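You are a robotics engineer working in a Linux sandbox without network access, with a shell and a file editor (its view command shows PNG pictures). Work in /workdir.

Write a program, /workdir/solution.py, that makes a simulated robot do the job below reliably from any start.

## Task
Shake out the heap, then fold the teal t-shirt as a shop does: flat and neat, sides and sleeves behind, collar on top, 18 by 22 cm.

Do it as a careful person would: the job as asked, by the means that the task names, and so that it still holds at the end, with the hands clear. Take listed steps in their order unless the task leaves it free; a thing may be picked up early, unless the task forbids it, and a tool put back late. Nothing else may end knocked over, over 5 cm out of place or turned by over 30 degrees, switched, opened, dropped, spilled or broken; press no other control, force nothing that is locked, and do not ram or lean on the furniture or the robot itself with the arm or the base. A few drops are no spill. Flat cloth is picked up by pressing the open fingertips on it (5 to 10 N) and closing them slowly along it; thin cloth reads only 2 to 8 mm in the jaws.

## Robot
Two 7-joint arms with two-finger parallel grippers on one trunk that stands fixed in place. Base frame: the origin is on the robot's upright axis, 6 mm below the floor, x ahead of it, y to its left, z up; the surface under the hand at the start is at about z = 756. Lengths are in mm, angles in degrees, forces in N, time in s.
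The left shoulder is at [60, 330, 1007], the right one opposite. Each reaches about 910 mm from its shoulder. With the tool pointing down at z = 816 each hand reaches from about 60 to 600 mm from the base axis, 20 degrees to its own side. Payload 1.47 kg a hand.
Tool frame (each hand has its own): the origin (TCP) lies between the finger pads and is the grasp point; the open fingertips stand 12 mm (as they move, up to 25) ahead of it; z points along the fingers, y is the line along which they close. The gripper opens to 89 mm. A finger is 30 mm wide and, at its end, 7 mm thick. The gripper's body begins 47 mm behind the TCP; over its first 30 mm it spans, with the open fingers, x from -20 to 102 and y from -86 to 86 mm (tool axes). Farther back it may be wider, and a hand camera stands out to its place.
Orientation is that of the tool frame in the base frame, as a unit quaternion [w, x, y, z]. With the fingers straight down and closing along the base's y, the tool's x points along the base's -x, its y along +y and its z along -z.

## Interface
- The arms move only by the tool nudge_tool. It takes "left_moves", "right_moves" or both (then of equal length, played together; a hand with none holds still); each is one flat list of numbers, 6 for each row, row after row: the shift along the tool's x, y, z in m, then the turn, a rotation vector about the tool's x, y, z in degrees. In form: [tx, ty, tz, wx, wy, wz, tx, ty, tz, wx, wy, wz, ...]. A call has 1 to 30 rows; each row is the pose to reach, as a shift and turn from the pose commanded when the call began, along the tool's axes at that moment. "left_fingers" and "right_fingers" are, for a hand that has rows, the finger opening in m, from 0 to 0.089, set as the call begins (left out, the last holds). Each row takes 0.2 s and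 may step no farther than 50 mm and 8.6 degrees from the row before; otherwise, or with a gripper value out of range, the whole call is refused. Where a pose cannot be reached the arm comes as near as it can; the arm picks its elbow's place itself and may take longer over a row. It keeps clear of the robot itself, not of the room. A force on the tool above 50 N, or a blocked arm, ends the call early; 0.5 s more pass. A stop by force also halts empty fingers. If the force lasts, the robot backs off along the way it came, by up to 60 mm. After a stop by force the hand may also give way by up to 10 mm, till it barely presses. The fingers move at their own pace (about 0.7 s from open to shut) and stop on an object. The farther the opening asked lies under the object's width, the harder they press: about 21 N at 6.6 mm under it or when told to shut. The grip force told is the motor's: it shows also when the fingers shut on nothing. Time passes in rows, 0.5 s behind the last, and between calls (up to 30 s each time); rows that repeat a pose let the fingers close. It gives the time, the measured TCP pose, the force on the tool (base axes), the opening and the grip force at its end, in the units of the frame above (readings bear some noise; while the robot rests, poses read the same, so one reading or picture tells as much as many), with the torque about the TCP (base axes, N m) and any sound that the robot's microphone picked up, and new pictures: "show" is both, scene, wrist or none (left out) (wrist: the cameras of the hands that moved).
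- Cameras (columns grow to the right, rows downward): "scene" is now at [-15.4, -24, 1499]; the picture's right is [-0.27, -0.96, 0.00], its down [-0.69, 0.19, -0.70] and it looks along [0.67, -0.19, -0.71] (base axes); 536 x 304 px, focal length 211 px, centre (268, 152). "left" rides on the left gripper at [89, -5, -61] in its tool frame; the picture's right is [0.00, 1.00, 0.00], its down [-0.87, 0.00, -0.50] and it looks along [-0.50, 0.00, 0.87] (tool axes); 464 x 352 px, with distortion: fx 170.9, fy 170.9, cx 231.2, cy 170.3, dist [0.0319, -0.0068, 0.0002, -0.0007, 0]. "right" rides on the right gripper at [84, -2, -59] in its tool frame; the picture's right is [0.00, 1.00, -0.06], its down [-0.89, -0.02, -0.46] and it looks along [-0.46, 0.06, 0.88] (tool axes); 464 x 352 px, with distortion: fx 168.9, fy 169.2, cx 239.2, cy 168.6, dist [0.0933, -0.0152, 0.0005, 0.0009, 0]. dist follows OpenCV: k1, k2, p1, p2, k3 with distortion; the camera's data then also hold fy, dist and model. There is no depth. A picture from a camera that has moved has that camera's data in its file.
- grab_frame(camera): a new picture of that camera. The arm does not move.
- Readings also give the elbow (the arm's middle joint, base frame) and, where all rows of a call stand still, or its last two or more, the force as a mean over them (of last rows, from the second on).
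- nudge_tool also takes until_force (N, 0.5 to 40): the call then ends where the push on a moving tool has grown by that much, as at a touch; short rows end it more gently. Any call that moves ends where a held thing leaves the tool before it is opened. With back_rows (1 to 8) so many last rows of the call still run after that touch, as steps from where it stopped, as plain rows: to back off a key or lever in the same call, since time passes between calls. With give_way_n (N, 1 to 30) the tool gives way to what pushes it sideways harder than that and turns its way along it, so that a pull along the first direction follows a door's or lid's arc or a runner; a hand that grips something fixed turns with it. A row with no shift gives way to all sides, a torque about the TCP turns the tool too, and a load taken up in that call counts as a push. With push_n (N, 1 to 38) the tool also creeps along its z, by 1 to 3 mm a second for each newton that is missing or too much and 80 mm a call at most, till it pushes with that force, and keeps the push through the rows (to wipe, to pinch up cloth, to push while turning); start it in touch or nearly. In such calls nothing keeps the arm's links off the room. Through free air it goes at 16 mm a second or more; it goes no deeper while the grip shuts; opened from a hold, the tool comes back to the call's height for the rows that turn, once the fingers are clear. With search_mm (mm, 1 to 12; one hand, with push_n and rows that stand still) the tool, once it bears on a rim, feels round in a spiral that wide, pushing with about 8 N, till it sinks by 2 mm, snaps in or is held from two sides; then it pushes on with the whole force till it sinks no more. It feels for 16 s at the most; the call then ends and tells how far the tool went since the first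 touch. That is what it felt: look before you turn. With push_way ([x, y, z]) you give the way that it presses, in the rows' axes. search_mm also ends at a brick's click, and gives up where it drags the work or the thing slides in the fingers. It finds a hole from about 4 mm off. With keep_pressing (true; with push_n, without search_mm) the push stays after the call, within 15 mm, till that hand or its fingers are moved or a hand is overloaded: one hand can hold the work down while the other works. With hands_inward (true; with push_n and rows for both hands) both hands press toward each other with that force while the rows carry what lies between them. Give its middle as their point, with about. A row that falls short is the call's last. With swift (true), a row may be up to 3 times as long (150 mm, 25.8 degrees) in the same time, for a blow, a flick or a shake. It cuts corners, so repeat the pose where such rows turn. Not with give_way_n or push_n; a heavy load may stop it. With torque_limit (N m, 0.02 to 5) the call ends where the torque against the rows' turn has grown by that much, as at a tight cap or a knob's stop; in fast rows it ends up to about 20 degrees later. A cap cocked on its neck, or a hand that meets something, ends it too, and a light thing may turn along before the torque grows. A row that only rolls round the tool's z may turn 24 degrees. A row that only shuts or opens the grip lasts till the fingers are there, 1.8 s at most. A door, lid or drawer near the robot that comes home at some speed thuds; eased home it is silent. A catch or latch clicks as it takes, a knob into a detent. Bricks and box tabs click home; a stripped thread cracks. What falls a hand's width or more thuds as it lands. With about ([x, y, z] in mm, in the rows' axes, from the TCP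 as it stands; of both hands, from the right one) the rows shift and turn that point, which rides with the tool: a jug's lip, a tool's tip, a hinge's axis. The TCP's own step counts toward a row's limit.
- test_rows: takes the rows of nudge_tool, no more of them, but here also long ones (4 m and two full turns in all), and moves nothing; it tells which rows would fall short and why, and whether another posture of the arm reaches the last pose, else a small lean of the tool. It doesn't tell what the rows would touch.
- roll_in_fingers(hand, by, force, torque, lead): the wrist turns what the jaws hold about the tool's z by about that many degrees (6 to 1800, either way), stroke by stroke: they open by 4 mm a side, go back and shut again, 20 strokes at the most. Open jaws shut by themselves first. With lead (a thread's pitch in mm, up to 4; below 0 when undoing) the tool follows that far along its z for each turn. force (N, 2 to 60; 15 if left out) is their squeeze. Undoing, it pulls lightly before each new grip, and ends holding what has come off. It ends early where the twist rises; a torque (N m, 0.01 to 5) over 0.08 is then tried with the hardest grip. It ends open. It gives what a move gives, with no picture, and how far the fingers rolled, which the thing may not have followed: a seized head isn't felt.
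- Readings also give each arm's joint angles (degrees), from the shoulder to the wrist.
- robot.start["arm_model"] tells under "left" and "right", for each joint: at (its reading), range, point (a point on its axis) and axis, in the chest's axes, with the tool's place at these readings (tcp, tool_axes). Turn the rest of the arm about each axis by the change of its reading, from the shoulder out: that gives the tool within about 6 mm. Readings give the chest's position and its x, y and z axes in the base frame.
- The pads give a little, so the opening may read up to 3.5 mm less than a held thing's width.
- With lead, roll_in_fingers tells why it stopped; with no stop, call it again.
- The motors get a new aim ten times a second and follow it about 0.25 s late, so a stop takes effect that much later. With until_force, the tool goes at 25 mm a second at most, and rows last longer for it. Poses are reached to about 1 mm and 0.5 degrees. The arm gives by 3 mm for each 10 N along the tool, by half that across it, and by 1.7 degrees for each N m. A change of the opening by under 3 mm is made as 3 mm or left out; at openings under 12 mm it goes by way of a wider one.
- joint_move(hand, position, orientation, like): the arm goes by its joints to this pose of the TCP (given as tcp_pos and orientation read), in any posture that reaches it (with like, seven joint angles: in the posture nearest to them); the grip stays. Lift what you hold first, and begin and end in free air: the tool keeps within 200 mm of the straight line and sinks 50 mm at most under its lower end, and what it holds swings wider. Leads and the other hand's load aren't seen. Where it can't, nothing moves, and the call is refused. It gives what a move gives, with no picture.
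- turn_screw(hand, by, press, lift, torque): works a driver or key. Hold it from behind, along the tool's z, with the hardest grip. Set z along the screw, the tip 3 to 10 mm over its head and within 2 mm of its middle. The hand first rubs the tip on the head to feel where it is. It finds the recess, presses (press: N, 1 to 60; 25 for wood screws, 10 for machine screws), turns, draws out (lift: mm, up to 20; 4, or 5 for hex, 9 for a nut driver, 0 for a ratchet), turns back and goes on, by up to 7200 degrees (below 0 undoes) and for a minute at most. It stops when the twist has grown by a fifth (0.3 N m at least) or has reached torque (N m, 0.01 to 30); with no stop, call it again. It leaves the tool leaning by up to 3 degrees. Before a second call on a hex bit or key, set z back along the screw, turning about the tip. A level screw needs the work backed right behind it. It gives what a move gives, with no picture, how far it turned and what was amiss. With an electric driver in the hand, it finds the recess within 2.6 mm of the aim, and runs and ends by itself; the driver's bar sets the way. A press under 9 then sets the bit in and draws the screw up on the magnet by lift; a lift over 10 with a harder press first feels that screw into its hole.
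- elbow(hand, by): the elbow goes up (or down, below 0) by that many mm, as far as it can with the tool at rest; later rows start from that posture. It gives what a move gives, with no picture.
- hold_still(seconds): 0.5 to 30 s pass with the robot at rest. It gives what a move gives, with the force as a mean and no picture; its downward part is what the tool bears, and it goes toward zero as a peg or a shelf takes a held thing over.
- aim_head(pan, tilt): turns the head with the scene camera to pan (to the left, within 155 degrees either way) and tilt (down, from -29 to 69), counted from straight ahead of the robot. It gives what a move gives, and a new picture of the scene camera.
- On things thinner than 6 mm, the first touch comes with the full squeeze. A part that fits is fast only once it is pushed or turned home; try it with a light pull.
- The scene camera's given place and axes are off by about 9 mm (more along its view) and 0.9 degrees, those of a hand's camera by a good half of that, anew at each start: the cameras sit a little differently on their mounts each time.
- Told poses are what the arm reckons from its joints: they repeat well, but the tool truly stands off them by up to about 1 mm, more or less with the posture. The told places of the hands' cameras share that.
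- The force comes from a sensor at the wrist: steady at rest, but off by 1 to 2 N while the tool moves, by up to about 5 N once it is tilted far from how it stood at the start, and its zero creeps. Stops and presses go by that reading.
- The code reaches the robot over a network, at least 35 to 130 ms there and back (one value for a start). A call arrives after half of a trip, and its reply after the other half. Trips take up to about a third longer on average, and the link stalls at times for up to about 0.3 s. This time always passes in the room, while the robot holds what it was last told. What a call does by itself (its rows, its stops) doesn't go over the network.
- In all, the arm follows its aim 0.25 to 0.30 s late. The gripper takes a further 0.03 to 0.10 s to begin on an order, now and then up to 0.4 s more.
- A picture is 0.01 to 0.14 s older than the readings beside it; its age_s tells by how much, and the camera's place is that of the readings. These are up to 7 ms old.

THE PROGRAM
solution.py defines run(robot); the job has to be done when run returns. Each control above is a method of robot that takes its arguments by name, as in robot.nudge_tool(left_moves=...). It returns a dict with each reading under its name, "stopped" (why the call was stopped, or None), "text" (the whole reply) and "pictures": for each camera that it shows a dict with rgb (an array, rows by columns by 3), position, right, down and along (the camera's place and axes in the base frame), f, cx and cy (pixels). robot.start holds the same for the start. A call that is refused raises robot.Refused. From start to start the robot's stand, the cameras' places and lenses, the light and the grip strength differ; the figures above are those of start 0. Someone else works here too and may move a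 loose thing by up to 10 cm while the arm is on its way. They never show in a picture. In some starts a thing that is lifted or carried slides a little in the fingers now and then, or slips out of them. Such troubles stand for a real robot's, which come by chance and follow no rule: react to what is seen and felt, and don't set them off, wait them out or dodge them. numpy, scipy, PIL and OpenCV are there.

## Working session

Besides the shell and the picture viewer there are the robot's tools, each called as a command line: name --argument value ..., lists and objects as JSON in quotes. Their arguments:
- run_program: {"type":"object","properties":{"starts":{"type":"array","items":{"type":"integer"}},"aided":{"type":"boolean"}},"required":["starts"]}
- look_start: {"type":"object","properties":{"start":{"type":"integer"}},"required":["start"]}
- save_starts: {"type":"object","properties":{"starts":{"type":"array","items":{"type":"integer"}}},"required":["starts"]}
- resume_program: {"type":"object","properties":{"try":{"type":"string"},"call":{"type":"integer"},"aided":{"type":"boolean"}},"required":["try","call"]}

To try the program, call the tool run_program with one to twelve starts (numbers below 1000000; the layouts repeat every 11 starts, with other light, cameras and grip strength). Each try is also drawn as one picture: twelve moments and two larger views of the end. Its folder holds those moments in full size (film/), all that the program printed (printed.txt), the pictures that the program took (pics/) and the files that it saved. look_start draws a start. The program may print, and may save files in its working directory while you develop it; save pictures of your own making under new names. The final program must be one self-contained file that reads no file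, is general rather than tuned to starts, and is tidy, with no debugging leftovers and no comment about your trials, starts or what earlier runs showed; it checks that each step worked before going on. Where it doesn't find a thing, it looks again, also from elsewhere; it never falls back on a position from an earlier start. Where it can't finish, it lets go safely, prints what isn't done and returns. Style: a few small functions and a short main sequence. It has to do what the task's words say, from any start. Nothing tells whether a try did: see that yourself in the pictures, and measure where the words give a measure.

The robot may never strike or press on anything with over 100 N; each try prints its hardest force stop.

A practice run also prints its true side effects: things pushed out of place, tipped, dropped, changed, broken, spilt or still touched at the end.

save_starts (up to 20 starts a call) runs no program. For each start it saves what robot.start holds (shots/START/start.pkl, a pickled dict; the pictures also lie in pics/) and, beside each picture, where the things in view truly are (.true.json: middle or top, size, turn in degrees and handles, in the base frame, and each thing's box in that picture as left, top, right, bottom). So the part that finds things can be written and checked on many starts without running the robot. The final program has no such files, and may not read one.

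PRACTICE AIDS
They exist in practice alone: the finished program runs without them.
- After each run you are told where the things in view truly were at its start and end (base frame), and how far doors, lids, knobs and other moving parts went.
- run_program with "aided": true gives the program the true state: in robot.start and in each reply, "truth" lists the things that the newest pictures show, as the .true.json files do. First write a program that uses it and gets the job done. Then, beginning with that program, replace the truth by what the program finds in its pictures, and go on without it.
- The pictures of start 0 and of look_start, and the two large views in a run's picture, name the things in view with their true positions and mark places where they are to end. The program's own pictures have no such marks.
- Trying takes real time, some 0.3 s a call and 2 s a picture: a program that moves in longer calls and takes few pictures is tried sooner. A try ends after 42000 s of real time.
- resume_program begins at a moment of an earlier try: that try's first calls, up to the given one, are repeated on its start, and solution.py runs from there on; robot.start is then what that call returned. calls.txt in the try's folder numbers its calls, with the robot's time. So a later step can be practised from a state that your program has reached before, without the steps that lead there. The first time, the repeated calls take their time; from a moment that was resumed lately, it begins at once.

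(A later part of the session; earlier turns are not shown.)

```bash
cd /workdir && cat src/6_fold.py
```

```text
# ---------------------------------------------------------------- folding

WIDTH, LENGTH = 180.0, 220.0
STRIP = 171.0
STATIONS = np.array([-190.0, -100.0, 0.0, 90.0, 155.0])
LAST_BEGINNING = 1100.0


def fold_over(bench, grips, targets, jaws, rest, arc, gap, rolls=(0, 0), **pinching):
    """Pinches two points and carries them in an arc to their targets; gives a function for poses farther on."""
    arms, z = bench.arms, bench.table.z
    which, deeper = bench.pinch_two(grips, jaws, targets, gap, **pinching)
    start = {hand: arms.pose(hand) for hand in HANDS}

    def station(part, onward=0.0, height=rest):
        poses = {}
        for hand, k in which.items():
            way = targets[k] + deeper[hand] * grips[k][1] - start[hand][:2]
            xy = start[hand][:2] + part * way + onward * unit(way)
            poses[hand] = place(hand, xy, z + 36, start[hand][3], -rolls[k] * part * unit(way))
            rise = part * height + 2 * arc * part * (1 - part) * np.linalg.norm(way)
            poses[hand][2] = z + lowest(poses[hand], 35) + 3 + rise
        return apart(poses, gap=gap)

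    arms.move(*map(station, (0.06, 0.2, 0.38, 0.58, 0.78, 0.93, 1.0)), step=90)
    say(bench, "folded")  # DEV
    arms.check_hold(*HANDS)
    return lambda onward, height: station(1.0, onward, height)


def edge(lie, cloth, side):
    """How far one edge lies from the shirt's middle line, at each of the stations along it."""
    return np.array([cloth.reach(lie.middle + at * toward(lie.axis), side * toward(lie.axis + 90)) for at in STATIONS])


def fold_side(bench, lie, cloth, side, creases):
    """Folds one side and its sleeve onto the back, with the crease this far from the middle at hem and sleeve."""
    axes = np.array([toward(lie.axis), side * toward(lie.axis + 90)])
    out = axes[1]
    grips, targets = [], []
    for corner, sticks_out, inset, allowance, crease in ((HEM_CORNER, (-1, 1), (18, -12), (0, 20), creases[0]),
                                                         (SLEEVE_TIP, (0.2, 1), (-3, -14), (4, 35), creases[1])):
        expected = lie.middle + lie.size * corner @ axes
        tip = cloth.tip(expected, unit(sticks_out @ axes))
        grips.append((tip + inset @ axes, out))
        spot = (tip + expected) / 2 + inset @ axes
        targets.append(spot + 2 * (crease - (spot - lie.middle) @ out) * out + allowance @ axes)
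        print("  tip off %.0f %.0f aim %.0f" % (*(axes @ (tip - expected)), crease))  # DEV
    fold_over(bench, grips, targets, jaws=36, rest=14, arc=0.7, gap=60, rolls=(0, 25))
    bench.let_go(*HANDS, width=35)


def collar_offset(lie, cloth):
    """How far to the left of the body's middle line the collar lies."""
    tips = [cloth.tip(lie.on_table(COLLAR_TIP * mirror), toward(lie.axis), 45) for mirror in (1, MIRROR)]
    return lie.in_pattern(np.mean(tips, axis=0))[1]


def fold_sides(bench, lie, cloth):
    """Folds both sides onto the back, evenly about the collar; gives the strip that results."""
    aim = STRIP / 2 + np.interp(STATIONS, [HEM_CORNER[0], COLLAR_TIP[0]], [0, collar_offset(lie, cloth)])
    fold_side(bench, lie, cloth, 1, aim[[0, 3]])
    cloth = bench.survey(lie.middle)
    lie = refined(cloth, [*lie.middle, lie.axis, lie.size, STRIP / 2, 90], sleeves=0)
    first = edge(lie, cloth, 1)
    print("EDGE1 %.1f" % lie.error, first.round(), aim[-1].round())  # DEV
    if lie.error > 5 or np.abs(first - aim).max() > 22:
        raise Failed("the first side isn't folded straight")
    second = STRIP - np.clip(first, aim - 10, aim + 10)
    fold_side(bench, lie, cloth, -1, np.polyval(np.polyfit(STATIONS, second, 1), STATIONS[[0, 3]]))
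    cloth = bench.survey(lie.middle)
    widths = edge(lie, cloth, 1) + edge(lie, cloth, -1)
    print("EDGE2", edge(lie, cloth, -1).round(), "W", widths.round())  # DEV
    if np.abs(widths - STRIP).max() > 24:
        raise Failed("the second side isn't folded straight")
    return lie, cloth


def fold_in_half(bench, lie, cloth):
    """Turns the collar's end of the strip over onto the hem's end, and strokes the collar flat in letting go."""
    left, right = edge(lie, cloth, 1), edge(lie, cloth, -1)
    slope, offset = np.polyfit(STATIONS, (left - right) / 2, 1)
    middle = lie.middle + offset * toward(lie.axis + 90)
    along = toward(lie.axis + np.degrees(slope))
    hem = middle - cloth.reach(middle, -along, 140) * along
    collar = middle + cloth.reach(middle, along, 120) * along
    grips, targets, short = [], [], 3 if along[0] < 0 else 14
    for out in (turned(along, 90), turned(along, -90)):
        aside = max(cloth.reach(collar - 38 * along, out, 16) - 18, 65) * out
        below = 94 - cloth.reach(collar - 70 * along + aside - 3 * out, along, 16)
        grips.append((collar + aside - below * along, along))
        targets.append(hem + aside + (below + short) * along)
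    print("half", hem.round(), np.round([g[0] for g in grips]).tolist(), np.round(targets).tolist())  # DEV
    onward = fold_over(bench, grips, targets, jaws=44, rest=23, arc=0.6, gap=18, least=3.3, drag=10)
    bench.arms.grip(dict.fromkeys(HANDS, 45))
    bench.arms.move(onward(15, 30), onward(60, 22), onward(95, 10), onward(105, 60), step=30)
    return hem + LENGTH / 2 * along, along


def inspect(bench, middle, along):
    """Measures the folded shirt; gives the measures in words, and the worst of them as a share of what is neat."""
    cloth = bench.survey(middle)
    if cloth.print_area < 5000:
        raise Failed("the shirt's front isn't on top")
    if bench.table.margin(cloth.points).min() < 0:
        raise Failed("the folded shirt hangs over the table's edge")
    _, sides, angle = cv2.minAreaRect(cloth.points.astype(np.float32))
    length, width = sides if abs(wrap(angle - bearing(along), 180)) < 45 else sides[::-1]
    filled = len(cloth.points) * CELL ** 2 / (length * width)
    height = bench.thickness(cloth)
    fault = max(abs(length - LENGTH) / 16, abs(width - WIDTH) / 15, (0.93 - filled) / 0.05, (height - 36) / 5)
    print("END %.0f x %.0f fill %.2f print %.0f h %.0f fault %.2f" % (length, width, filled, cloth.print_area, height, fault))  # DEV
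    return f"{width:.0f} by {length:.0f} mm, {height:.0f} mm high, filling {filled:.0%} of that rectangle", fault


def fold_till_neat(bench):
    """Spreads and folds the shirt, beginning anew after a failed step or an untidy result."""
    allowed = 1.0
    for _ in range(10):
        try:
            lie, cloth = spread(bench)
            lie, strip = fold_sides(bench, lie, cloth)
            middle, along = fold_in_half(bench, lie, strip)
            measures, fault = inspect(bench, middle, along)
            print("Folded to", measures)
            if fault <= allowed:
                return
            allowed += 0.25
        except Failed as trouble:
            print("A step failed:", trouble)
            put_down(bench)
        if bench.arms.state["clock"] > LAST_BEGINNING:
            break
    raise Failed("no attempt came out neat")


def run(robot):
    try:
        bench = Bench(robot)
    except Failed as trouble:
        print("Not done: the shirt is neither shaken out nor folded;", trouble)
        return
    try:
        fold_till_neat(bench)
    except Failed as trouble:
        print("Not done: the shirt isn't folded flat and to size;", trouble)
    with suppress(Failed):
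        bench.arms.move(*bench.way_up(), {hand: parked(hand) for hand in HANDS})
```

```bash
cd /workdir && cat src/0_head.py src/1_arms.py src/2_vision.py
```

```text
"""Shakes out a crumpled t-shirt, spreads it face down and folds it as a shop does.

Lengths are in mm and angles in degrees, in the robot's base frame.
"""
import itertools
from contextlib import suppress

import cv2
import numpy as np
from scipy import ndimage, optimize
from scipy.spatial.transform import Rotation

HANDS = ("left", "right")
SIDE = {"left": 1.0, "right": -1.0}
OTHER = {"left": "right", "right": "left"}
SHOULDER = {hand: np.array([60.0, 330.0 * SIDE[hand], 1007.0]) for hand in HANDS}
OPEN = 89.0
ROUGH_TABLE_Z = 756.0


def unit(v):
    return np.asarray(v, float) / (np.linalg.norm(v) + 1e-12)


def bearing(v):
    return float(np.degrees(np.arctan2(v[1], v[0])))


def toward(angle):
    return np.array([np.cos(np.radians(angle)), np.sin(np.radians(angle))])


def wrap(angle, period=360.0):
    return (angle + period / 2) % period - period / 2


def turned(points, angle):
    c, s = np.cos(np.radians(angle)), np.sin(np.radians(angle))
    return np.stack([c * points[..., 0] - s * points[..., 1], s * points[..., 0] + c * points[..., 1]], -1)


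# ---------------------------------------------------------------- arms
# A pose is x, y, z of the shut fingertips, the heading of the hand's camera side, and the fingers' lean toward x and y.

FINGERTIPS = np.array([0.0, 0.0, 24.0])


class Failed(Exception):
    """A step didn't work."""


def azimuth(hand, xy):
    return bearing(np.asarray(xy[:2]) - SHOULDER[hand][:2])


def leaning(lean):
    return Rotation.from_rotvec([lean[1], -lean[0], 0.0], degrees=True)


def rotation(pose):
    return leaning(pose[4:]) * Rotation.from_euler("xz", [180.0, pose[3]], degrees=True)


def tip_depth(width, lean=0.0):
    """How far the fingers reach below a pose's point when they are opened this wide."""
    return np.dot([np.interp(width, [30, 60, 75, 89], [0.3, -3, -6.5, -12]), 15], toward(lean))


def lowest(pose, width):
    """How far any part of the hand reaches below this pose's point."""
    corners = [(x, y * side, z) for side in (1, -1) for x, y, z in (
        (15, width / 2 + 7, 0), (-15, width / 2 + 7, 0), (20, 55 + width / 3, -71), (-20, 55 + width / 3, -71),
        (105, 25, -71))]
    return -rotation(pose).apply(corners)[:, 2].min()


def wrist(hand, pose):
    return pose[:3] + leaning(pose[4:]).apply([*-76 * toward(azimuth(hand, pose)), 271])


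def leaned_out(hand, pose, by):
    return pose + np.r_[0, 0, 0, 0, by * toward(azimuth(hand, pose))]


def place(hand, xy, z, heading=None, lean=(0.0, 0.0)):
    """The pose at this point, leaning out or in till the wrist is neither too far from the shoulder nor too near."""
    pose = np.array([xy[0], xy[1], z, azimuth(hand, xy) if heading is None else heading, *lean], float)
    for by in sorted(range(-60, 80, 2), key=abs):
        arm = wrist(hand, leaned_out(hand, pose, by)) - SHOULDER[hand]
        if np.linalg.norm(arm) < 632 and arm[:2] @ toward(azimuth(hand, xy)) > 175:
            break
    return leaned_out(hand, pose, by)


HAND_BALLS = np.array([[0, 0, -24, 28], [0, 35, -79, 42], [0, -35, -79, 42], [90, 0, -89, 36], [45, 0, -124, 30],
                       [0, 0, -129, 55], [0, 0, -179, 48], [0, 0, -224, 48], [0, 0, -271, 52]], float)


def arm_balls(hand, pose):
    """Centres and radii of balls that stand for the hand and its arm, with the elbow up."""
    joint = wrist(hand, pose)
    way, span = unit(joint - SHOULDER[hand]), min(np.linalg.norm(joint - SHOULDER[hand]), 645)
    part = (span ** 2 + 297 ** 2 - 351 ** 2) / (2 * span)
    elbow = SHOULDER[hand] + part * way + np.sqrt(max(297 ** 2 - part ** 2, 0)) * unit([0, 0, 1] - way[2] * way)
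    links = np.vstack([np.linspace(joint, elbow, 7), np.linspace(elbow, SHOULDER[hand], 5)[1:]])
    return (np.vstack([pose[:3] + rotation(pose).apply(HAND_BALLS[:, :3]), links]),
            np.r_[HAND_BALLS[:, 3], np.full(len(links), 60.0)])


def clearance(poses):
    (a, ra), (b, rb) = (arm_balls(hand, poses[hand]) for hand in HANDS)
    return (np.linalg.norm(a[:, None] - b, axis=-1) - ra[:, None] - rb).min()


def apart(poses, free=HANDS, gap=20.0):
    """These two poses, with the free hands leaned toward their own shoulders till the arms are clear."""
    choices = itertools.product(*[range(0, 56, 5) if hand in free else [0] for hand in HANDS])
    tried = []
    for leans in sorted(choices, key=np.linalg.norm):
        leaned = {hand: leaned_out(hand, poses[hand], by) for hand, by in zip(HANDS, leans)}
        tried.append({hand: place(hand, pose, pose[2], pose[3], pose[4:]) for hand, pose in leaned.items()})
        if clearance(tried[-1]) >= gap:
            return tried[-1]
    return max(tried, key=clearance)


USUAL_JOINTS = np.array([12.0, -31.0, -19.0, 110.0, -10.0, 86.0, 10.0])


def parked(hand):
    return place(hand, [380, 410 * SIDE[hand]], 1066)


class Arms:
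    """Moves both hands through absolute poses and keeps their newest readings."""

    def __init__(self, robot):
        self.robot, self.state = robot, robot.start

    def call(self, name, **arguments):
        try:
            self.state = getattr(self.robot, name)(**arguments)
        except self.robot.Refused as refusal:
            raise Failed(f"{name} was refused: {refusal}") from None
        note_call(self)  # DEV

    def tcp(self, hand):
        return np.array(self.state[hand + "_tcp_pos"], float)

    def position(self, hand):
        return self.tcp(hand) + self.tool(hand).apply(FINGERTIPS)

    def tool(self, hand):
        return Rotation.from_quat(np.roll(self.state[hand + "_orientation"], -1))

    def width(self, hand):
        return self.state[hand + "_width"]

    def pose(self, hand):
        x, _, z = self.tool(hand).as_matrix().T
        lean = np.degrees(np.arccos(np.clip(-z[2], -1, 1))) * unit(z[:2])
        about = azimuth(hand, self.position(hand)) + SIDE[hand] * self.state[hand + "_joint angles"][6]
        heading = about + wrap(bearing(leaning(-lean).apply(x)) - about)
        return np.array([*self.position(hand), heading, *lean])

    def raised(self, hand, by):
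        pose = self.pose(hand)
        return place(hand, pose, pose[2] + by, pose[3], pose[4:])

    def rows(self, hand, path):
        start, back = self.tcp(hand), self.tool(hand).inv()
        rows = [[*back.apply(pose[:3] - rotation(pose).apply(FINGERTIPS) - start) / 1000,
                 *(back * rotation(pose)).as_rotvec(degrees=True)] for pose in path]
        return np.round(rows, 5).ravel().tolist()

    def paths(self, stations, hands, step):
        """Each hand's poses, row by row, from where it is through the stations."""
        paths = {hand: [self.pose(hand)] for hand in hands}
        turn = 8.0 if step <= 45 else min(step / 4.5, 24.0)
        for station in stations:
            legs = {hand: station.get(hand, path[-1]) - path[-1] for hand, path in paths.items()}
            count = max(max(np.linalg.norm(leg[:3]) / step, np.linalg.norm(leg[3:]) / turn) for leg in legs.values())
            count = max(1, int(np.ceil(count)))
            for hand, leg in legs.items():
                paths[hand] += list(paths[hand][-1] + leg * np.arange(1, count + 1)[:, None] / count)
        return paths

    def check_clear(self, paths):
        now = {hand: self.pose(hand) for hand in HANDS}
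        gaps = [clearance({**now, **dict(zip(paths, poses))}) for poses in zip(*paths.values())]
        if min(gaps) < min(5, gaps[0] - 3):
            raise Failed("the arms would come too near each other")

    def move(self, *stations, step=110.0, fingers=None, **options):
        """Takes the hands through the stations, each a dict of poses, at `step` mm a row at most."""
        fingers = fingers or {}
        paths = self.paths(stations, [hand for hand in HANDS if any(hand in s for s in (*stations, fingers))], step)
        note_path(self, paths)  # DEV
        self.check_clear(paths)
        options.update({hand + "_fingers": width / 1000 for hand, width in fingers.items()})
        if step > 45:
            options["swift"] = True
        for first in range(1, max(map(len, paths.values())), 30):
            moves = {hand + "_moves": self.rows(hand, path[first:first + 30]) for hand, path in paths.items()}
            self.call("nudge_tool", **moves, **options)
            if self.state["stopped"] and "until_force" in options:
                return
            if self.state["stopped"]:
                raise Failed("a move was stopped: " + self.state["stopped"])
        note_end(self, paths, options)  # DEV
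        for hand, path in paths.items():
            if np.linalg.norm(self.position(hand) - path[-1][:3]) > 35:
                raise Failed(f"the {hand} arm fell short")

    def tangled(self, hand):
        """Whether a raised arm has drifted far from its usual posture."""
        return np.any(np.abs(self.state[hand + "_joint angles"] - USUAL_JOINTS) > [60, 80, 70, 60, 60, 90, 120])

    def untangle(self, hand):
        print("UNTANGLE", hand, self.state[hand + "_joint angles"])  # DEV
        pose = parked(hand)
        self.call("joint_move", hand=hand, position=(pose[:3] - rotation(pose).apply(FINGERTIPS)).tolist(),
                  orientation=np.roll(rotation(pose).as_quat(), 1).tolist(), like=USUAL_JOINTS.tolist())

    def grip(self, widths, **options):
        self.call("nudge_tool", **{hand + "_moves": [0.0] * 6 for hand in widths},
                  **{hand + "_fingers": width / 1000 for hand, width in widths.items()}, **options)

    def holds(self, hand):
        return 0.8 < self.width(hand) < 30

    def check_hold(self, *hands):
        for hand in hands:
            if not self.holds(hand):
                raise Failed(f"the {hand} hand has lost the cloth")

    def view(self, camera):
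        picture = self.robot.grab_frame(camera=camera)["pictures"][camera]
        return self.as_view(camera, picture)

    def as_view(self, camera, picture):
        if camera == "scene":
            return View(picture)
        return View(picture, camera, self.tcp(camera), self.tool(camera).as_matrix(), self.width(camera))


# ---------------------------------------------------------------- pictures

CELL = 2.0
ORIGIN = np.array([120.0, -560.0])
GRID = ORIGIN + CELL * np.stack(np.mgrid[:470, :560], -1)


def at_height(xy, z):
    return np.concatenate([xy, np.full_like(xy[..., :1], z)], -1)


class View:
    """A picture with its camera; for a hand's camera also the fingers that hide a part of it."""

    def __init__(self, picture, hand=None, tcp=None, tool=None, width=OPEN):
        self.picture, self.hand, self.tcp, self.tool, self.width = picture, hand, tcp, tool, width

    def camera(self, mount):
        """The camera's place and axes, corrected by a shift and turn of its mount."""
        axes = np.column_stack([self.picture[k] for k in ("right", "down", "along")])
        turn = Rotation.from_rotvec(mount[3:], degrees=True).as_matrix()
        return self.picture["position"] + axes @ mount[:3], axes @ turn

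    def sample(self, points, mount):
        """The colours at a grid of points, and which of them are in sight."""
        pic = self.picture
        eye, axes = self.camera(mount)
        rays = (points - eye) @ axes
        x, y = (rays[..., k] / np.maximum(rays[..., 2], 1.0) for k in (0, 1))
        k1, k2, p1, p2, k3 = pic["dist"] if pic.get("dist") is not None else np.zeros(5)
        r2 = np.minimum(x * x + y * y, 3.0)
        gain = 1 + k1 * r2 + k2 * r2 ** 2 + k3 * r2 ** 3
        u = pic["cx"] + pic["f"] * (x * gain + 2 * p1 * x * y + p2 * (r2 + 2 * x * x))
        v = pic["cy"] + pic.get("fy", pic["f"]) * (y * gain + p1 * (r2 + 2 * y * y) + 2 * p2 * x * y)
        rows, columns = pic["rgb"].shape[:2]
        seen = (r2 < 3) & (u > 1) & (u < columns - 2) & (v > 1) & (v < rows - 2)
        if self.hand:
            start, way = (eye - self.tcp) @ self.tool, (points - eye) @ self.tool
            cross = start + way * (20 - start[2]) / np.maximum(way[..., 2:], 1.0)
            seen &= (cross[..., 0] > 24) | (np.abs(cross[..., 1]) < self.width / 2 - 10)
        rgb = cv2.remap(pic["rgb"].astype(np.float32), u.astype(np.float32), v.astype(np.float32), cv2.INTER_LINEAR)
        return rgb, seen

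    def drift(self, xy, z, mount):
        """How a point of the table's picture moves for each mm and degree by which the mount is changed."""
        eye, axes = self.camera(mount)
        ray, columns = (np.r_[xy, z] - eye) @ axes, []
        for change in np.eye(6):
            eye, axes = self.camera(mount + 0.1 * change)
            way = axes @ ray
            columns.append((eye[:2] + way[:2] * (z - eye[2]) / way[2] - xy) / 0.1)
        return np.column_stack(columns)


def tealness(rgb):
    cool = (rgb[..., 1] + rgb[..., 2]) / 2
    return (cool - rgb[..., 0]) / (cool + rgb[..., 0] + 20)


def bright_patches(rgb):
    """Where a picture is much brighter than the teal cloth in it, in every colour."""
    teal = tealness(rgb) > 0.15
    if not teal.any():
        return teal
    return (tealness(rgb) < 0.1) & (rgb > np.minimum(np.median(rgb[teal], axis=0) * [1.6, 1.05, 1.05], 215)).all(-1)


def biggest(mask):
    labels, count = ndimage.label(mask)
    return labels == 1 + np.argmax(np.bincount(labels.ravel())[1:]) if count else mask


class Table:
    """The free part of the table's top: a rectangle found as the stretch of one colour ahead of the robot."""

    def __init__(self, views):
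        self.z = ROUGH_TABLE_Z
        colours, weights = 0.0, 1e-6
        for view in views:
            rgb, seen = view.sample(at_height(GRID, self.z), np.zeros(6))
            seen &= ~ndimage.binary_dilation(tealness(rgb) > 0.12, iterations=6)
            logs = np.log(rgb + 10)
            logs -= np.median(logs[seen & (np.linalg.norm(GRID - [500, 0], axis=-1) < 220)], axis=0)
            colours, weights = colours + logs * seen[..., None], weights + seen[..., None]
        colours = colours / weights
        brightness = colours.mean(-1)
        strange = np.minimum(np.abs(brightness) / 0.8 + np.abs(colours[..., 0] - colours[..., 2]) / 0.3, 1.5)
        found = [self.edges(strange, angle) for angle in np.arange(-15.0, 15.1, 1.0)]
        _, self.angle, self.near, self.far, self.right, self.left = max(found)

    @staticmethod
    def edges(strange, angle):
        along, across = np.arange(130.0, 1050.0, CELL), np.arange(-540.0, 540.0, CELL)
        cells = (turned(np.stack(np.meshgrid(along, across, indexing="ij"), -1), angle) - ORIGIN) / CELL
        image = ndimage.map_coordinates(strange, np.moveaxis(cells, -1, 0), order=1, mode="nearest")
        ahead = ndimage.gaussian_filter1d(image[:, np.abs(across) < 230].mean(1), 2, order=1)
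        beside = ndimage.gaussian_filter1d(image[np.abs(along - 560) < 220].mean(0), 2, order=1)
        steps = [(-ahead * (along < 450), along), (ahead * (along > 650), along),
                 (-beside * (across < -150), across), (beside * (across > 150), across)]
        return (sum(step.max() for step, _ in steps), angle, *(at[np.argmax(step)] for step, at in steps))

    def margin(self, xy):
        """How far inside the free top these points lie."""
        along, across = np.moveaxis(turned(np.asarray(xy, float), -self.angle), -1, 0)
        return np.minimum.reduce([along - self.near, self.far - along, across - self.right, self.left - across])

    def spot(self, depth, aside=0.0):
        """The point this far in from the near edge, and this far to the left of the middle."""
        return turned(np.array([self.near + depth, (self.left + self.right) / 2 + aside]), self.angle)

    def ahead(self, depth, aside=0.0):
        """The point this far in from the near edge, and this far to the left of the robot's own middle."""
        return np.array([self.near / toward(self.angle)[0] + depth, aside])


def grain(rgb, coarsest):
    """The fine detail of a picture."""
    logs = np.log(rgb.mean(-1) + 10)
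    return cv2.GaussianBlur(logs, (0, 0), 0.8) - cv2.GaussianBlur(logs, (0, 0), coarsest)


def grain_shifts(first, second, half=22, reach=12):
    """Matches patches of wood grain between two pictures of the table: place, shift and its weight."""
    for i, j in itertools.product(range(40, GRID.shape[0] - 40, 30), range(40, GRID.shape[1] - 40, 30)):
        patch, area = (image[i - r:i + r, j - r:j + r] for image, r in ((first, half), (second, half + reach)))
        if np.isnan(patch).any() or np.isnan(area).any():
            continue
        score = cv2.matchTemplate(area, patch, cv2.TM_CCOEFF_NORMED)
        a, b = np.unravel_index(np.argmax(score), score.shape)
        if score[a, b] < 0.4 or min(a, b) == 0 or max(a, b) == 2 * reach:
            continue
        s = score[a - 1:a + 2, b - 1:b + 2].astype(float)
        twist = (s[0, 2] + s[2, 0] - s[0, 0] - s[2, 2]) / 4
        bend = np.array([[2 * s[1, 1] - s[0, 1] - s[2, 1], twist], [twist, 2 * s[1, 1] - s[1, 0] - s[1, 2]]])
        if np.linalg.eigvalsh(bend)[0] > 0.002:
            fine = np.linalg.solve(bend, [(s[2, 1] - s[0, 1]) / 2, (s[1, 2] - s[1, 0]) / 2])
            yield GRID[i, j], CELL * (np.array([a, b]) - reach + fine), np.linalg.cholesky(bend).T


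def fit_mounts(views, table):
    """The corrections to both hand cameras under which their pictures of the table agree."""
    mounts, spread = np.zeros((2, 6)), np.tile([5, 5, 5, 0.5, 0.5, 0.5], 2)
    for _ in range(2):
        grains, rows, wanted = [], [], []
        for view in views:
            rgb, seen = view.sample(at_height(GRID, table.z), mounts[HANDS.index(view.hand)])
            seen &= (table.margin(GRID) > 15) & ~ndimage.binary_dilation(tealness(rgb) > 0.05, iterations=15)
            grains.append(np.where(seen, grain(rgb, 5), np.nan).astype(np.float32))
        for a, b in itertools.combinations(range(len(views)), 2):
            for xy, shift, weight in grain_shifts(grains[a], grains[b]):
                row = np.zeros((2, 2, 6))
                for view, sign in ((views[a], 1), (views[b], -1)):
                    k = HANDS.index(view.hand)
                    row[:, k] += sign * view.drift(xy, table.z, mounts[k])
                rows += list(weight @ row.reshape(2, 12))
                wanted += list(weight @ shift)
        if len(rows) < 60:
            break
        rows, wanted, change = np.array(rows), np.array(wanted), np.zeros(12)
        for tolerance in (4, 2, 1, 0.5, 0.3, 0.2, 0.2):
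            trust = 3 / np.hypot(1, (rows @ change - wanted) / tolerance)
            change = np.linalg.lstsq(np.vstack([rows * trust[:, None], np.diag(1 / spread)]),
                                     np.r_[wanted * trust, -mounts.ravel() / spread], rcond=None)[0]
        mounts += change.reshape(2, 6)
        print("cal", len(rows), np.median(np.abs(wanted)).round(3), np.median(np.abs(rows @ change - wanted)).round(3), mounts.round(1).tolist())  # DEV
    return dict(zip(HANDS, mounts))
```

```bash
cd /workdir && cat src/3_shape.py src/4_bench.py
```

```text
# ---------------------------------------------------------------- the shirt's outline
# Pattern coordinates in mm: along the shirt from its middle toward the collar, and across it.

HALF_OUTLINE = np.array([[201, 0], [204, 30], [214, 53], [204, 63], [168, 137], [95, 249], [15, 197],
                         [30, 157], [-218, 157], [-218, 0]], float)
COLLAR_TIP, SLEEVE_TIP, HEM_CORNER = HALF_OUTLINE[[2, 5, 8]]
OUTLINE = np.vstack([HALF_OUTLINE, HALF_OUTLINE[-2:0:-1] * [1, -1]])


def resample(loop, count):
    loop = np.vstack([loop, loop[:1]])
    run = np.r_[0, np.cumsum(np.linalg.norm(np.diff(loop, axis=0), axis=1))]
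    at = np.linspace(0, run[-1], count, endpoint=False)
    return np.column_stack([np.interp(at, run, loop[:, k]) for k in (0, 1)])


class Region:
    """A mask on a grid of CELL mm that tells how far points lie outside it (below 0: inside)."""

    def __init__(self, mask, origin=ORIGIN):
        self.mask, self.origin = mask, np.asarray(origin, float)
        self.points = self.origin + CELL * np.argwhere(mask)
        out, inside = ndimage.distance_transform_edt(~mask), ndimage.distance_transform_edt(mask)
        self.field = CELL * np.where(mask, 0.5 - inside, out - 0.5)

    def outside(self, points):
        cells = np.moveaxis((np.asarray(points) - self.origin) / CELL, -1, 0)
        return ndimage.map_coordinates(self.field, cells.reshape(2, -1), order=1, mode="nearest").reshape(cells.shape[1:])

    def tip(self, near, way, radius=45.0):
        """The point near this one that sticks out farthest in this direction."""
        around = self.points[np.linalg.norm(self.points - near, axis=1) < radius]
        if not len(around):
            raise Failed("the cloth isn't where it was expected")
        return around[np.argsort(around @ way)[-5:]].mean(0)

    def reach(self, start, way, lane=30.0):
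        """How far the cloth goes on from this point in this direction, as a mean over a lane."""
        along, across = turned(self.points - start, -bearing(way)).T
        share = np.clip(along / CELL + 0.5, 0, 1) * np.clip((lane / 2 - np.abs(across)) / CELL + 0.5, 0, 1)
        return share.sum() * CELL ** 2 / lane

    def corner(self, point, radius=45.0):
        """The direction in which the cloth points at this spot of its rim, and how sharply (0: straight, 1: a spike)."""
        around = self.points[np.linalg.norm(self.points - point, axis=1) < radius]
        return unit(point - around.mean(0)), 1 - 2 * len(around) * CELL ** 2 / (np.pi * radius ** 2)

    def rim(self, count):
        loops, _ = cv2.findContours(self.mask.astype(np.uint8), cv2.RETR_EXTERNAL, cv2.CHAIN_APPROX_NONE)
        return resample(self.origin + CELL * max(loops, key=len)[:, 0, ::-1], count)


def pattern_region():
    mask = np.zeros((400, 400), np.uint8)
    cv2.fillPoly(mask, [np.round((OUTLINE[:, ::-1] + 399) / CELL * 16).astype(np.int32)], 1, shift=4)
    return Region(mask > 0, (-400, -400))


PATTERN = pattern_region()
PATTERN_RIM = resample(OUTLINE, 120)
NO_CREASE = 1000.0
CREASE_TAKES = 12.0


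class Lie:
    """How the shirt lies: its middle, the collar's bearing, its size, and one crease in the pattern."""

    def __init__(self, x, y, axis, size=1.0, crease_at=NO_CREASE, crease_way=0.0):
        self.middle, self.axis, self.size = np.array([x, y]), axis, size
        self.crease_at, self.normal = crease_at, toward(crease_way)

    def beyond(self, points):
        return points @ self.normal - self.crease_at

    def mirrored(self, points):
        return points - (2 * self.beyond(points) - CREASE_TAKES)[..., None] * self.normal

    def folded(self, points):
        return np.where(self.beyond(points)[..., None] > 0, self.mirrored(points), points)

    def on_table(self, points):
        return self.middle + self.size * turned(self.folded(np.asarray(points, float)), self.axis)

    def in_pattern(self, points):
        return turned(points - self.middle, -self.axis) / self.size

    def outside(self, points):
        layers = np.minimum(PATTERN.outside(points), PATTERN.outside(self.mirrored(points)))
        return np.maximum(layers, self.beyond(points))

    def misfit(self, cloth, rim):
        return np.r_[self.outside(self.in_pattern(rim)), np.maximum(cloth.outside(self.on_table(PATTERN_RIM)), 0)]

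    def locate(self, cloth, point):
        """Where this point of the pattern lies, going by the edge beside it; None if it's covered or astray."""
        other = self.mirrored(point)
        covered = PATTERN.outside(other) < 12 and (near_sleeve(point) or not near_sleeve(other))
        if covered or abs(self.beyond(point)) < 25:
            return None
        beside = np.linalg.norm(PATTERN_RIM - point, axis=1) < 50
        edge = self.on_table(PATTERN_RIM[beside & (self.beyond(PATTERN_RIM) * np.sign(self.beyond(point)) > 25)])
        fit = optimize.least_squares(lambda shift: np.r_[cloth.outside(edge + shift), 0.3 * shift], [1.0, 1.0])
        print("  locate", point, fit.x.round(), np.abs(fit.fun).mean().round(1))  # DEV
        if np.linalg.norm(fit.x) > 35 or np.abs(fit.fun).mean() > 7:
            return None
        return self.on_table(point) + fit.x


def near_sleeve(points):
    return (np.abs(points[..., 1]) > 135) & (points[..., 0] > -45)


def refined(cloth, guess, sleeves=1.0):
    """The lie near this guess that fits the cloth's outline best, with this weight on the sleeves."""
    rim = cloth.rim(120)
    weights = np.where(near_sleeve(np.vstack([Lie(*guess).in_pattern(rim), PATTERN_RIM])), sleeves, 1.0)
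    bounds = np.array([[-np.inf] * 6, [np.inf] * 6])
    bounds[:, 3] = 0.9, 1.1
    fit = optimize.least_squares(lambda p: np.r_[weights * Lie(*p).misfit(cloth, rim), 300 * (p[3] - 1)], guess,
                                 bounds=bounds, loss="soft_l1", f_scale=3, max_nfev=20, x_scale=[5, 5, 1, 0.02, 5, 1])
    lie = Lie(*fit.x)
    lie.values, lie.error, lie.worst = fit.x, np.abs(fit.fun).sum() / len(rim), np.abs(fit.fun[:-1]).max()
    return lie


def fit_lie(cloth, creases):
    """The lie that fits the cloth's outline best, given some (place, way) that a crease may have."""
    axes, centre, guesses = np.arange(0.0, 360.0, 10.0), cloth.points.mean(0), []
    spun = turned(cloth.rim(40)[None] - centre, -axes[:, None])
    grid = np.stack(np.mgrid[-400:400:16.0, -400:400:16.0], -1).reshape(-1, 2)
    for crease in creases:
        lie = Lie(0, 0, 0, 1, *crease)
        middle = grid[lie.outside(grid) < 0].mean(0)
        errors = np.minimum(np.abs(lie.outside(spun + middle)), 40).mean(1)
        guesses += [(errors[k], [*(centre - turned(middle, axes[k])), axes[k], 1.0, *crease])
                    for k in np.argsort(errors)[:4]]
    return min((refined(cloth, guess) for _, guess in sorted(guesses)[:20]), key=lambda lie: lie.error)


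FLAT = [(NO_CREASE, 0.0)]
ONE_CREASE = [(at, way) for at in range(0, 200, 25) for way in range(0, 360, 10)]


# ---------------------------------------------------------------- looking and gripping at the table

class Bench:
    """The arms at the table: measures the table and the cameras, then finds and grips the cloth."""

    def __init__(self, robot):
        self.arms = arms = Arms(robot)
        self.mounts = {camera: np.zeros(6) for camera in (*HANDS, None)}
        self.picked = []
        views = [arms.as_view(hand, robot.start["pictures"][hand]) for hand in HANDS]
        arms.move({hand: place(hand, [450, 210 * SIDE[hand]], 956, -90 * SIDE[hand]) for hand in HANDS})
        views += [arms.view(hand) for hand in HANDS]
        arms.move(self.lookouts([500, 0], ROUGH_TABLE_Z + 388))
        views += [arms.view(hand) for hand in HANDS]
        self.table = Table(views)
        self.table.z = self.feel_height(self.cloth_in(views[-2:]))
        self.mounts.update(fit_mounts(views, self.table))
        arms.call("aim_head", pan=0, tilt=50)

    @staticmethod
    def lookouts(xy, z):
        return {hand: place(hand, [xy[0] - 20, xy[1] + 150 * SIDE[hand]], z, 0, (22, 0)) for hand in HANDS}

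    def feel_height(self, cloth):
        spots = {hand: self.table.spot(200, 220 * SIDE[hand]) for hand in HANDS}
        hand = max(HANDS, key=lambda h: cloth.outside(spots[h]) if cloth else 0)
        self.arms.move({hand: place(hand, spots[hand], ROUGH_TABLE_Z + 26)})
        self.arms.move({hand: place(hand, spots[hand], ROUGH_TABLE_Z - 49)}, step=45, until_force=3)
        if not self.arms.state["stopped"]:
            raise Failed("the table wasn't felt")
        return self.arms.position(hand)[2] - tip_depth(OPEN)

    def cloth_in(self, views, height=4.0):
        """The part of the table that all these views show as cloth, or None."""
        cloth, teal, white, known = (np.full(GRID.shape[:2], value) for value in (True, False, False, False))
        top = self.table.margin(GRID)
        for view in views:
            rgb, seen = view.sample(at_height(GRID, self.table.z + height), self.mounts[view.hand])
            surely = seen & (tealness(rgb) > 0.14) & (top > -40)
            fringe = ndimage.binary_dilation(surely, iterations=2) & (tealness(rgb) > 0.04)
            printed = bright_patches(rgb) & seen & (top > 0) & ndimage.binary_closing(surely | ~seen, iterations=25)
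            cloth &= ndimage.binary_fill_holes(ndimage.binary_closing(fringe | printed, iterations=2)) | ~seen
            teal, white, known = teal | surely, white | printed, known | seen
        mask = biggest(ndimage.binary_opening(cloth & known, iterations=1))
        if (mask & teal).sum() * CELL ** 2 < 1500:
            return None
        region = Region(mask)
        region.views = list(views)
        region.whole = known[ndimage.binary_dilation(mask, iterations=3)].all()
        region.print_area = (white & (region.field < -6)).sum() * CELL ** 2
        return region

    def way_up(self):
        """Stations that take the hands up from the table, and then each to its own side."""
        height = {hand: max(self.table.z + 146, self.arms.position(hand)[2]) for hand in HANDS}
        lifted = apart({hand: self.arms.raised(hand, height[hand] - self.arms.position(hand)[2]) for hand in HANDS})
        return lifted, {hand: place(hand, [x, SIDE[hand] * max(SIDE[hand] * y, 200)], z, heading)
                        for hand, (x, y, z, heading, _, _) in lifted.items()}

    def look_down(self, xy, height=388.0):
        """Lifts the empty hands to either side of this point, and gives their views."""
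        arms = self.arms
        with suppress(Failed):
            arms.move(*self.way_up(), self.lookouts(xy, self.table.z + height), fingers=dict.fromkeys(HANDS, OPEN))
        views = [arms.view(hand) for hand in HANDS]
        for hand in filter(arms.tangled, HANDS):
            arms.untangle(hand)
        return views

    def survey(self, about=None):
        """Finds the cloth from above, looking from further places till it is wholly seen."""
        views, table = [], self.table
        for xy in (table.ahead(270) if about is None else about, table.spot(400, -120), table.spot(400, 120),
                   table.spot(170, 120), table.spot(170, -120)):
            views += self.look_down(xy)
            cloth = self.cloth_in(views)
            if cloth and cloth.whole:
                break
        keep(self, None, views)  # DEV
        if not cloth:
            raise Failed("the shirt isn't to be seen on the table")
        return cloth

    def thickness(self, cloth):
        """How high the cloth stands, going by the heights at which views from far and near agree; in doubt the lower."""
        views = cloth.views + self.look_down(cloth.points.mean(0) + [30, 0], 240)
        keep(self, "near", views[-2:])  # DEV
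        (x0, y0), (x1, y1) = cloth.points.min(0) - 15, cloth.points.max(0) + 15
        grid, heights, agreement = np.stack(np.mgrid[x0:x1:1.25, y0:y1:1.25], -1), np.arange(0, 90, 1.5), []
        for height in heights:
            details = []
            for view in views:
                rgb, seen = view.sample(at_height(grid, self.table.z + height), self.mounts[view.hand])
                detail = grain(rgb, 3)
                details.append(seen * detail / np.sqrt(cv2.GaussianBlur(detail ** 2, (0, 0), 4) + 1e-6))
            alike = sum(a * b for a, b in itertools.combinations(details, 2))
            agreement.append(cv2.GaussianBlur(alike, (0, 0), 7) * (1 - height / 150))
        inside = cloth.outside(grid) < -8
        return np.percentile(ndimage.grey_opening(heights[np.argmax(agreement, 0)] * inside, size=9)[inside], 98)

    def touching(self, hand, xy, heading, width):
        """The pose in which both opened fingertips just about touch cloth on the table, at this heading or near it."""
        choices = itertools.product(range(-75, 76, 15), range(-45, 46, 5))
        for turn, lean in sorted(choices, key=lambda choice: 2 * abs(choice[0]) + abs(choice[1])):
            pose = place(hand, xy, self.table.z, heading + turn, lean * toward(heading + turn))
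            if abs(pose[4:] @ toward(pose[3] + 90)) < 3 and abs(pose[3] - azimuth(hand, xy)) < 160:
                break
        pose[2] = self.table.z + tip_depth(width, np.linalg.norm(pose[4:])) + 3
        return pose

    def pinch(self, hand, pose, width, outward, *first, least=1.5):
        """Sets the open fingertips down and shuts them while they press; tells how much deeper they had to bite."""
        arms = self.arms
        stations = [*first, {hand: place(hand, pose, pose[2] + 130, pose[3])}]
        for deeper in (0, 8, 18):
            bite = pose - np.r_[deeper * outward, 0, 0, 0, 0]
            arms.move(*stations, {hand: place(hand, bite, bite[2] + 35, bite[3], bite[4:])}, {hand: bite}, fingers={hand: width})
            say(self, "over")  # DEV
            arms.grip({hand: 0}, push_n=6)
            say(self, "pinched")  # DEV
            if arms.holds(hand) and (arms.width(hand) > least or deeper > 10):
                return deeper
            print("MISSED")  # DEV
            with suppress(Failed):
                arms.move({hand: arms.raised(hand, 35)})
            arms.grip({hand: width})
            stations = []
        raise Failed(f"the {hand} hand caught no cloth")

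    def pinch_two(self, grips, width, targets=(), gap=40.0, least=1.5, drag=0.0):
        """Pinches the rim at two (point, way out); tells for each hand which it took, and how much deeper.

        The hand that is in the other's way goes first and leans aside. Its pinch draws the cloth out by `drag`.
        """
        plans = []
        for order in itertools.permutations(range(2)):
            options = [[self.touching(hand, grips[k][0], heading, width) for heading in jaw_headings(hand, *grips[k])]
                       for hand, k in zip(HANDS, order)]
            for pair in itertools.product(*options):
                poses = dict(zip(HANDS, pair))
                cost = awkwardness(poses)
                if len(targets):
                    cost += awkwardness(apart({hand: place(hand, targets[k], poses[hand][2], poses[hand][3])
                                               for hand, k in zip(HANDS, order)}, gap=gap), gap)
                for first in HANDS:
                    aside = apart(poses, free=[first], gap=gap)
                    plans.append((cost + awkwardness(aside, gap), first, order, poses, aside[first]))
        _, first, order, poses, aside = min(plans, key=lambda plan: plan[0])
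        print("plan", round(_), first, order, aside.round())  # DEV
        second, which = OTHER[first], dict(zip(HANDS, order))
        ways = {hand: grips[k][1] for hand, k in which.items()}
        deeper = {first: self.pinch(first, poses[first], width, ways[first], {second: parked(second)}, least=least)}
        aside[:3] = self.arms.position(first)
        aside[2] = max(aside[2], self.table.z + lowest(aside, 0) + 3)
        poses[second][:2] += drag * ways[second]
        deeper[second] = self.pinch(second, poses[second], width, ways[second], {first: aside}, least=least)
        return which, deeper

    def let_go(self, *hands, width=40.0):
        """Opens the hands and draws them back along their fingers."""
        arms = self.arms
        arms.grip(dict.fromkeys(hands, width))
        arms.move({hand: arms.pose(hand) - np.r_[arms.tool(hand).apply([0, 0, 45]), 0, 0, 0] for hand in hands})


def awkwardness(poses, gap=-np.inf):
    """A cost for two poses: leaning hands, twisted wrists, long reaches, and arms nearer each other than the gap."""
    cost = 10 * max(0, gap - clearance(poses))
    for hand, pose in poses.items():
        twist = abs(pose[3] - azimuth(hand, pose))
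        reach = np.linalg.norm(pose[:2] - SHOULDER[hand][:2])
        cost += np.linalg.norm(pose[4:]) + twist / 20 + 10 * max(0, twist - 160) + reach / 20
    return cost


def jaw_headings(hand, xy, closing):
    """The headings within the wrist's range at which the fingers close along this direction, the easiest first."""
    out = azimuth(hand, xy)
    turns = sorted(wrap(bearing(closing) + np.array([90, -90]) - out), key=abs)
    return [out + turn for turn in turns if abs(turn) < 155]
```

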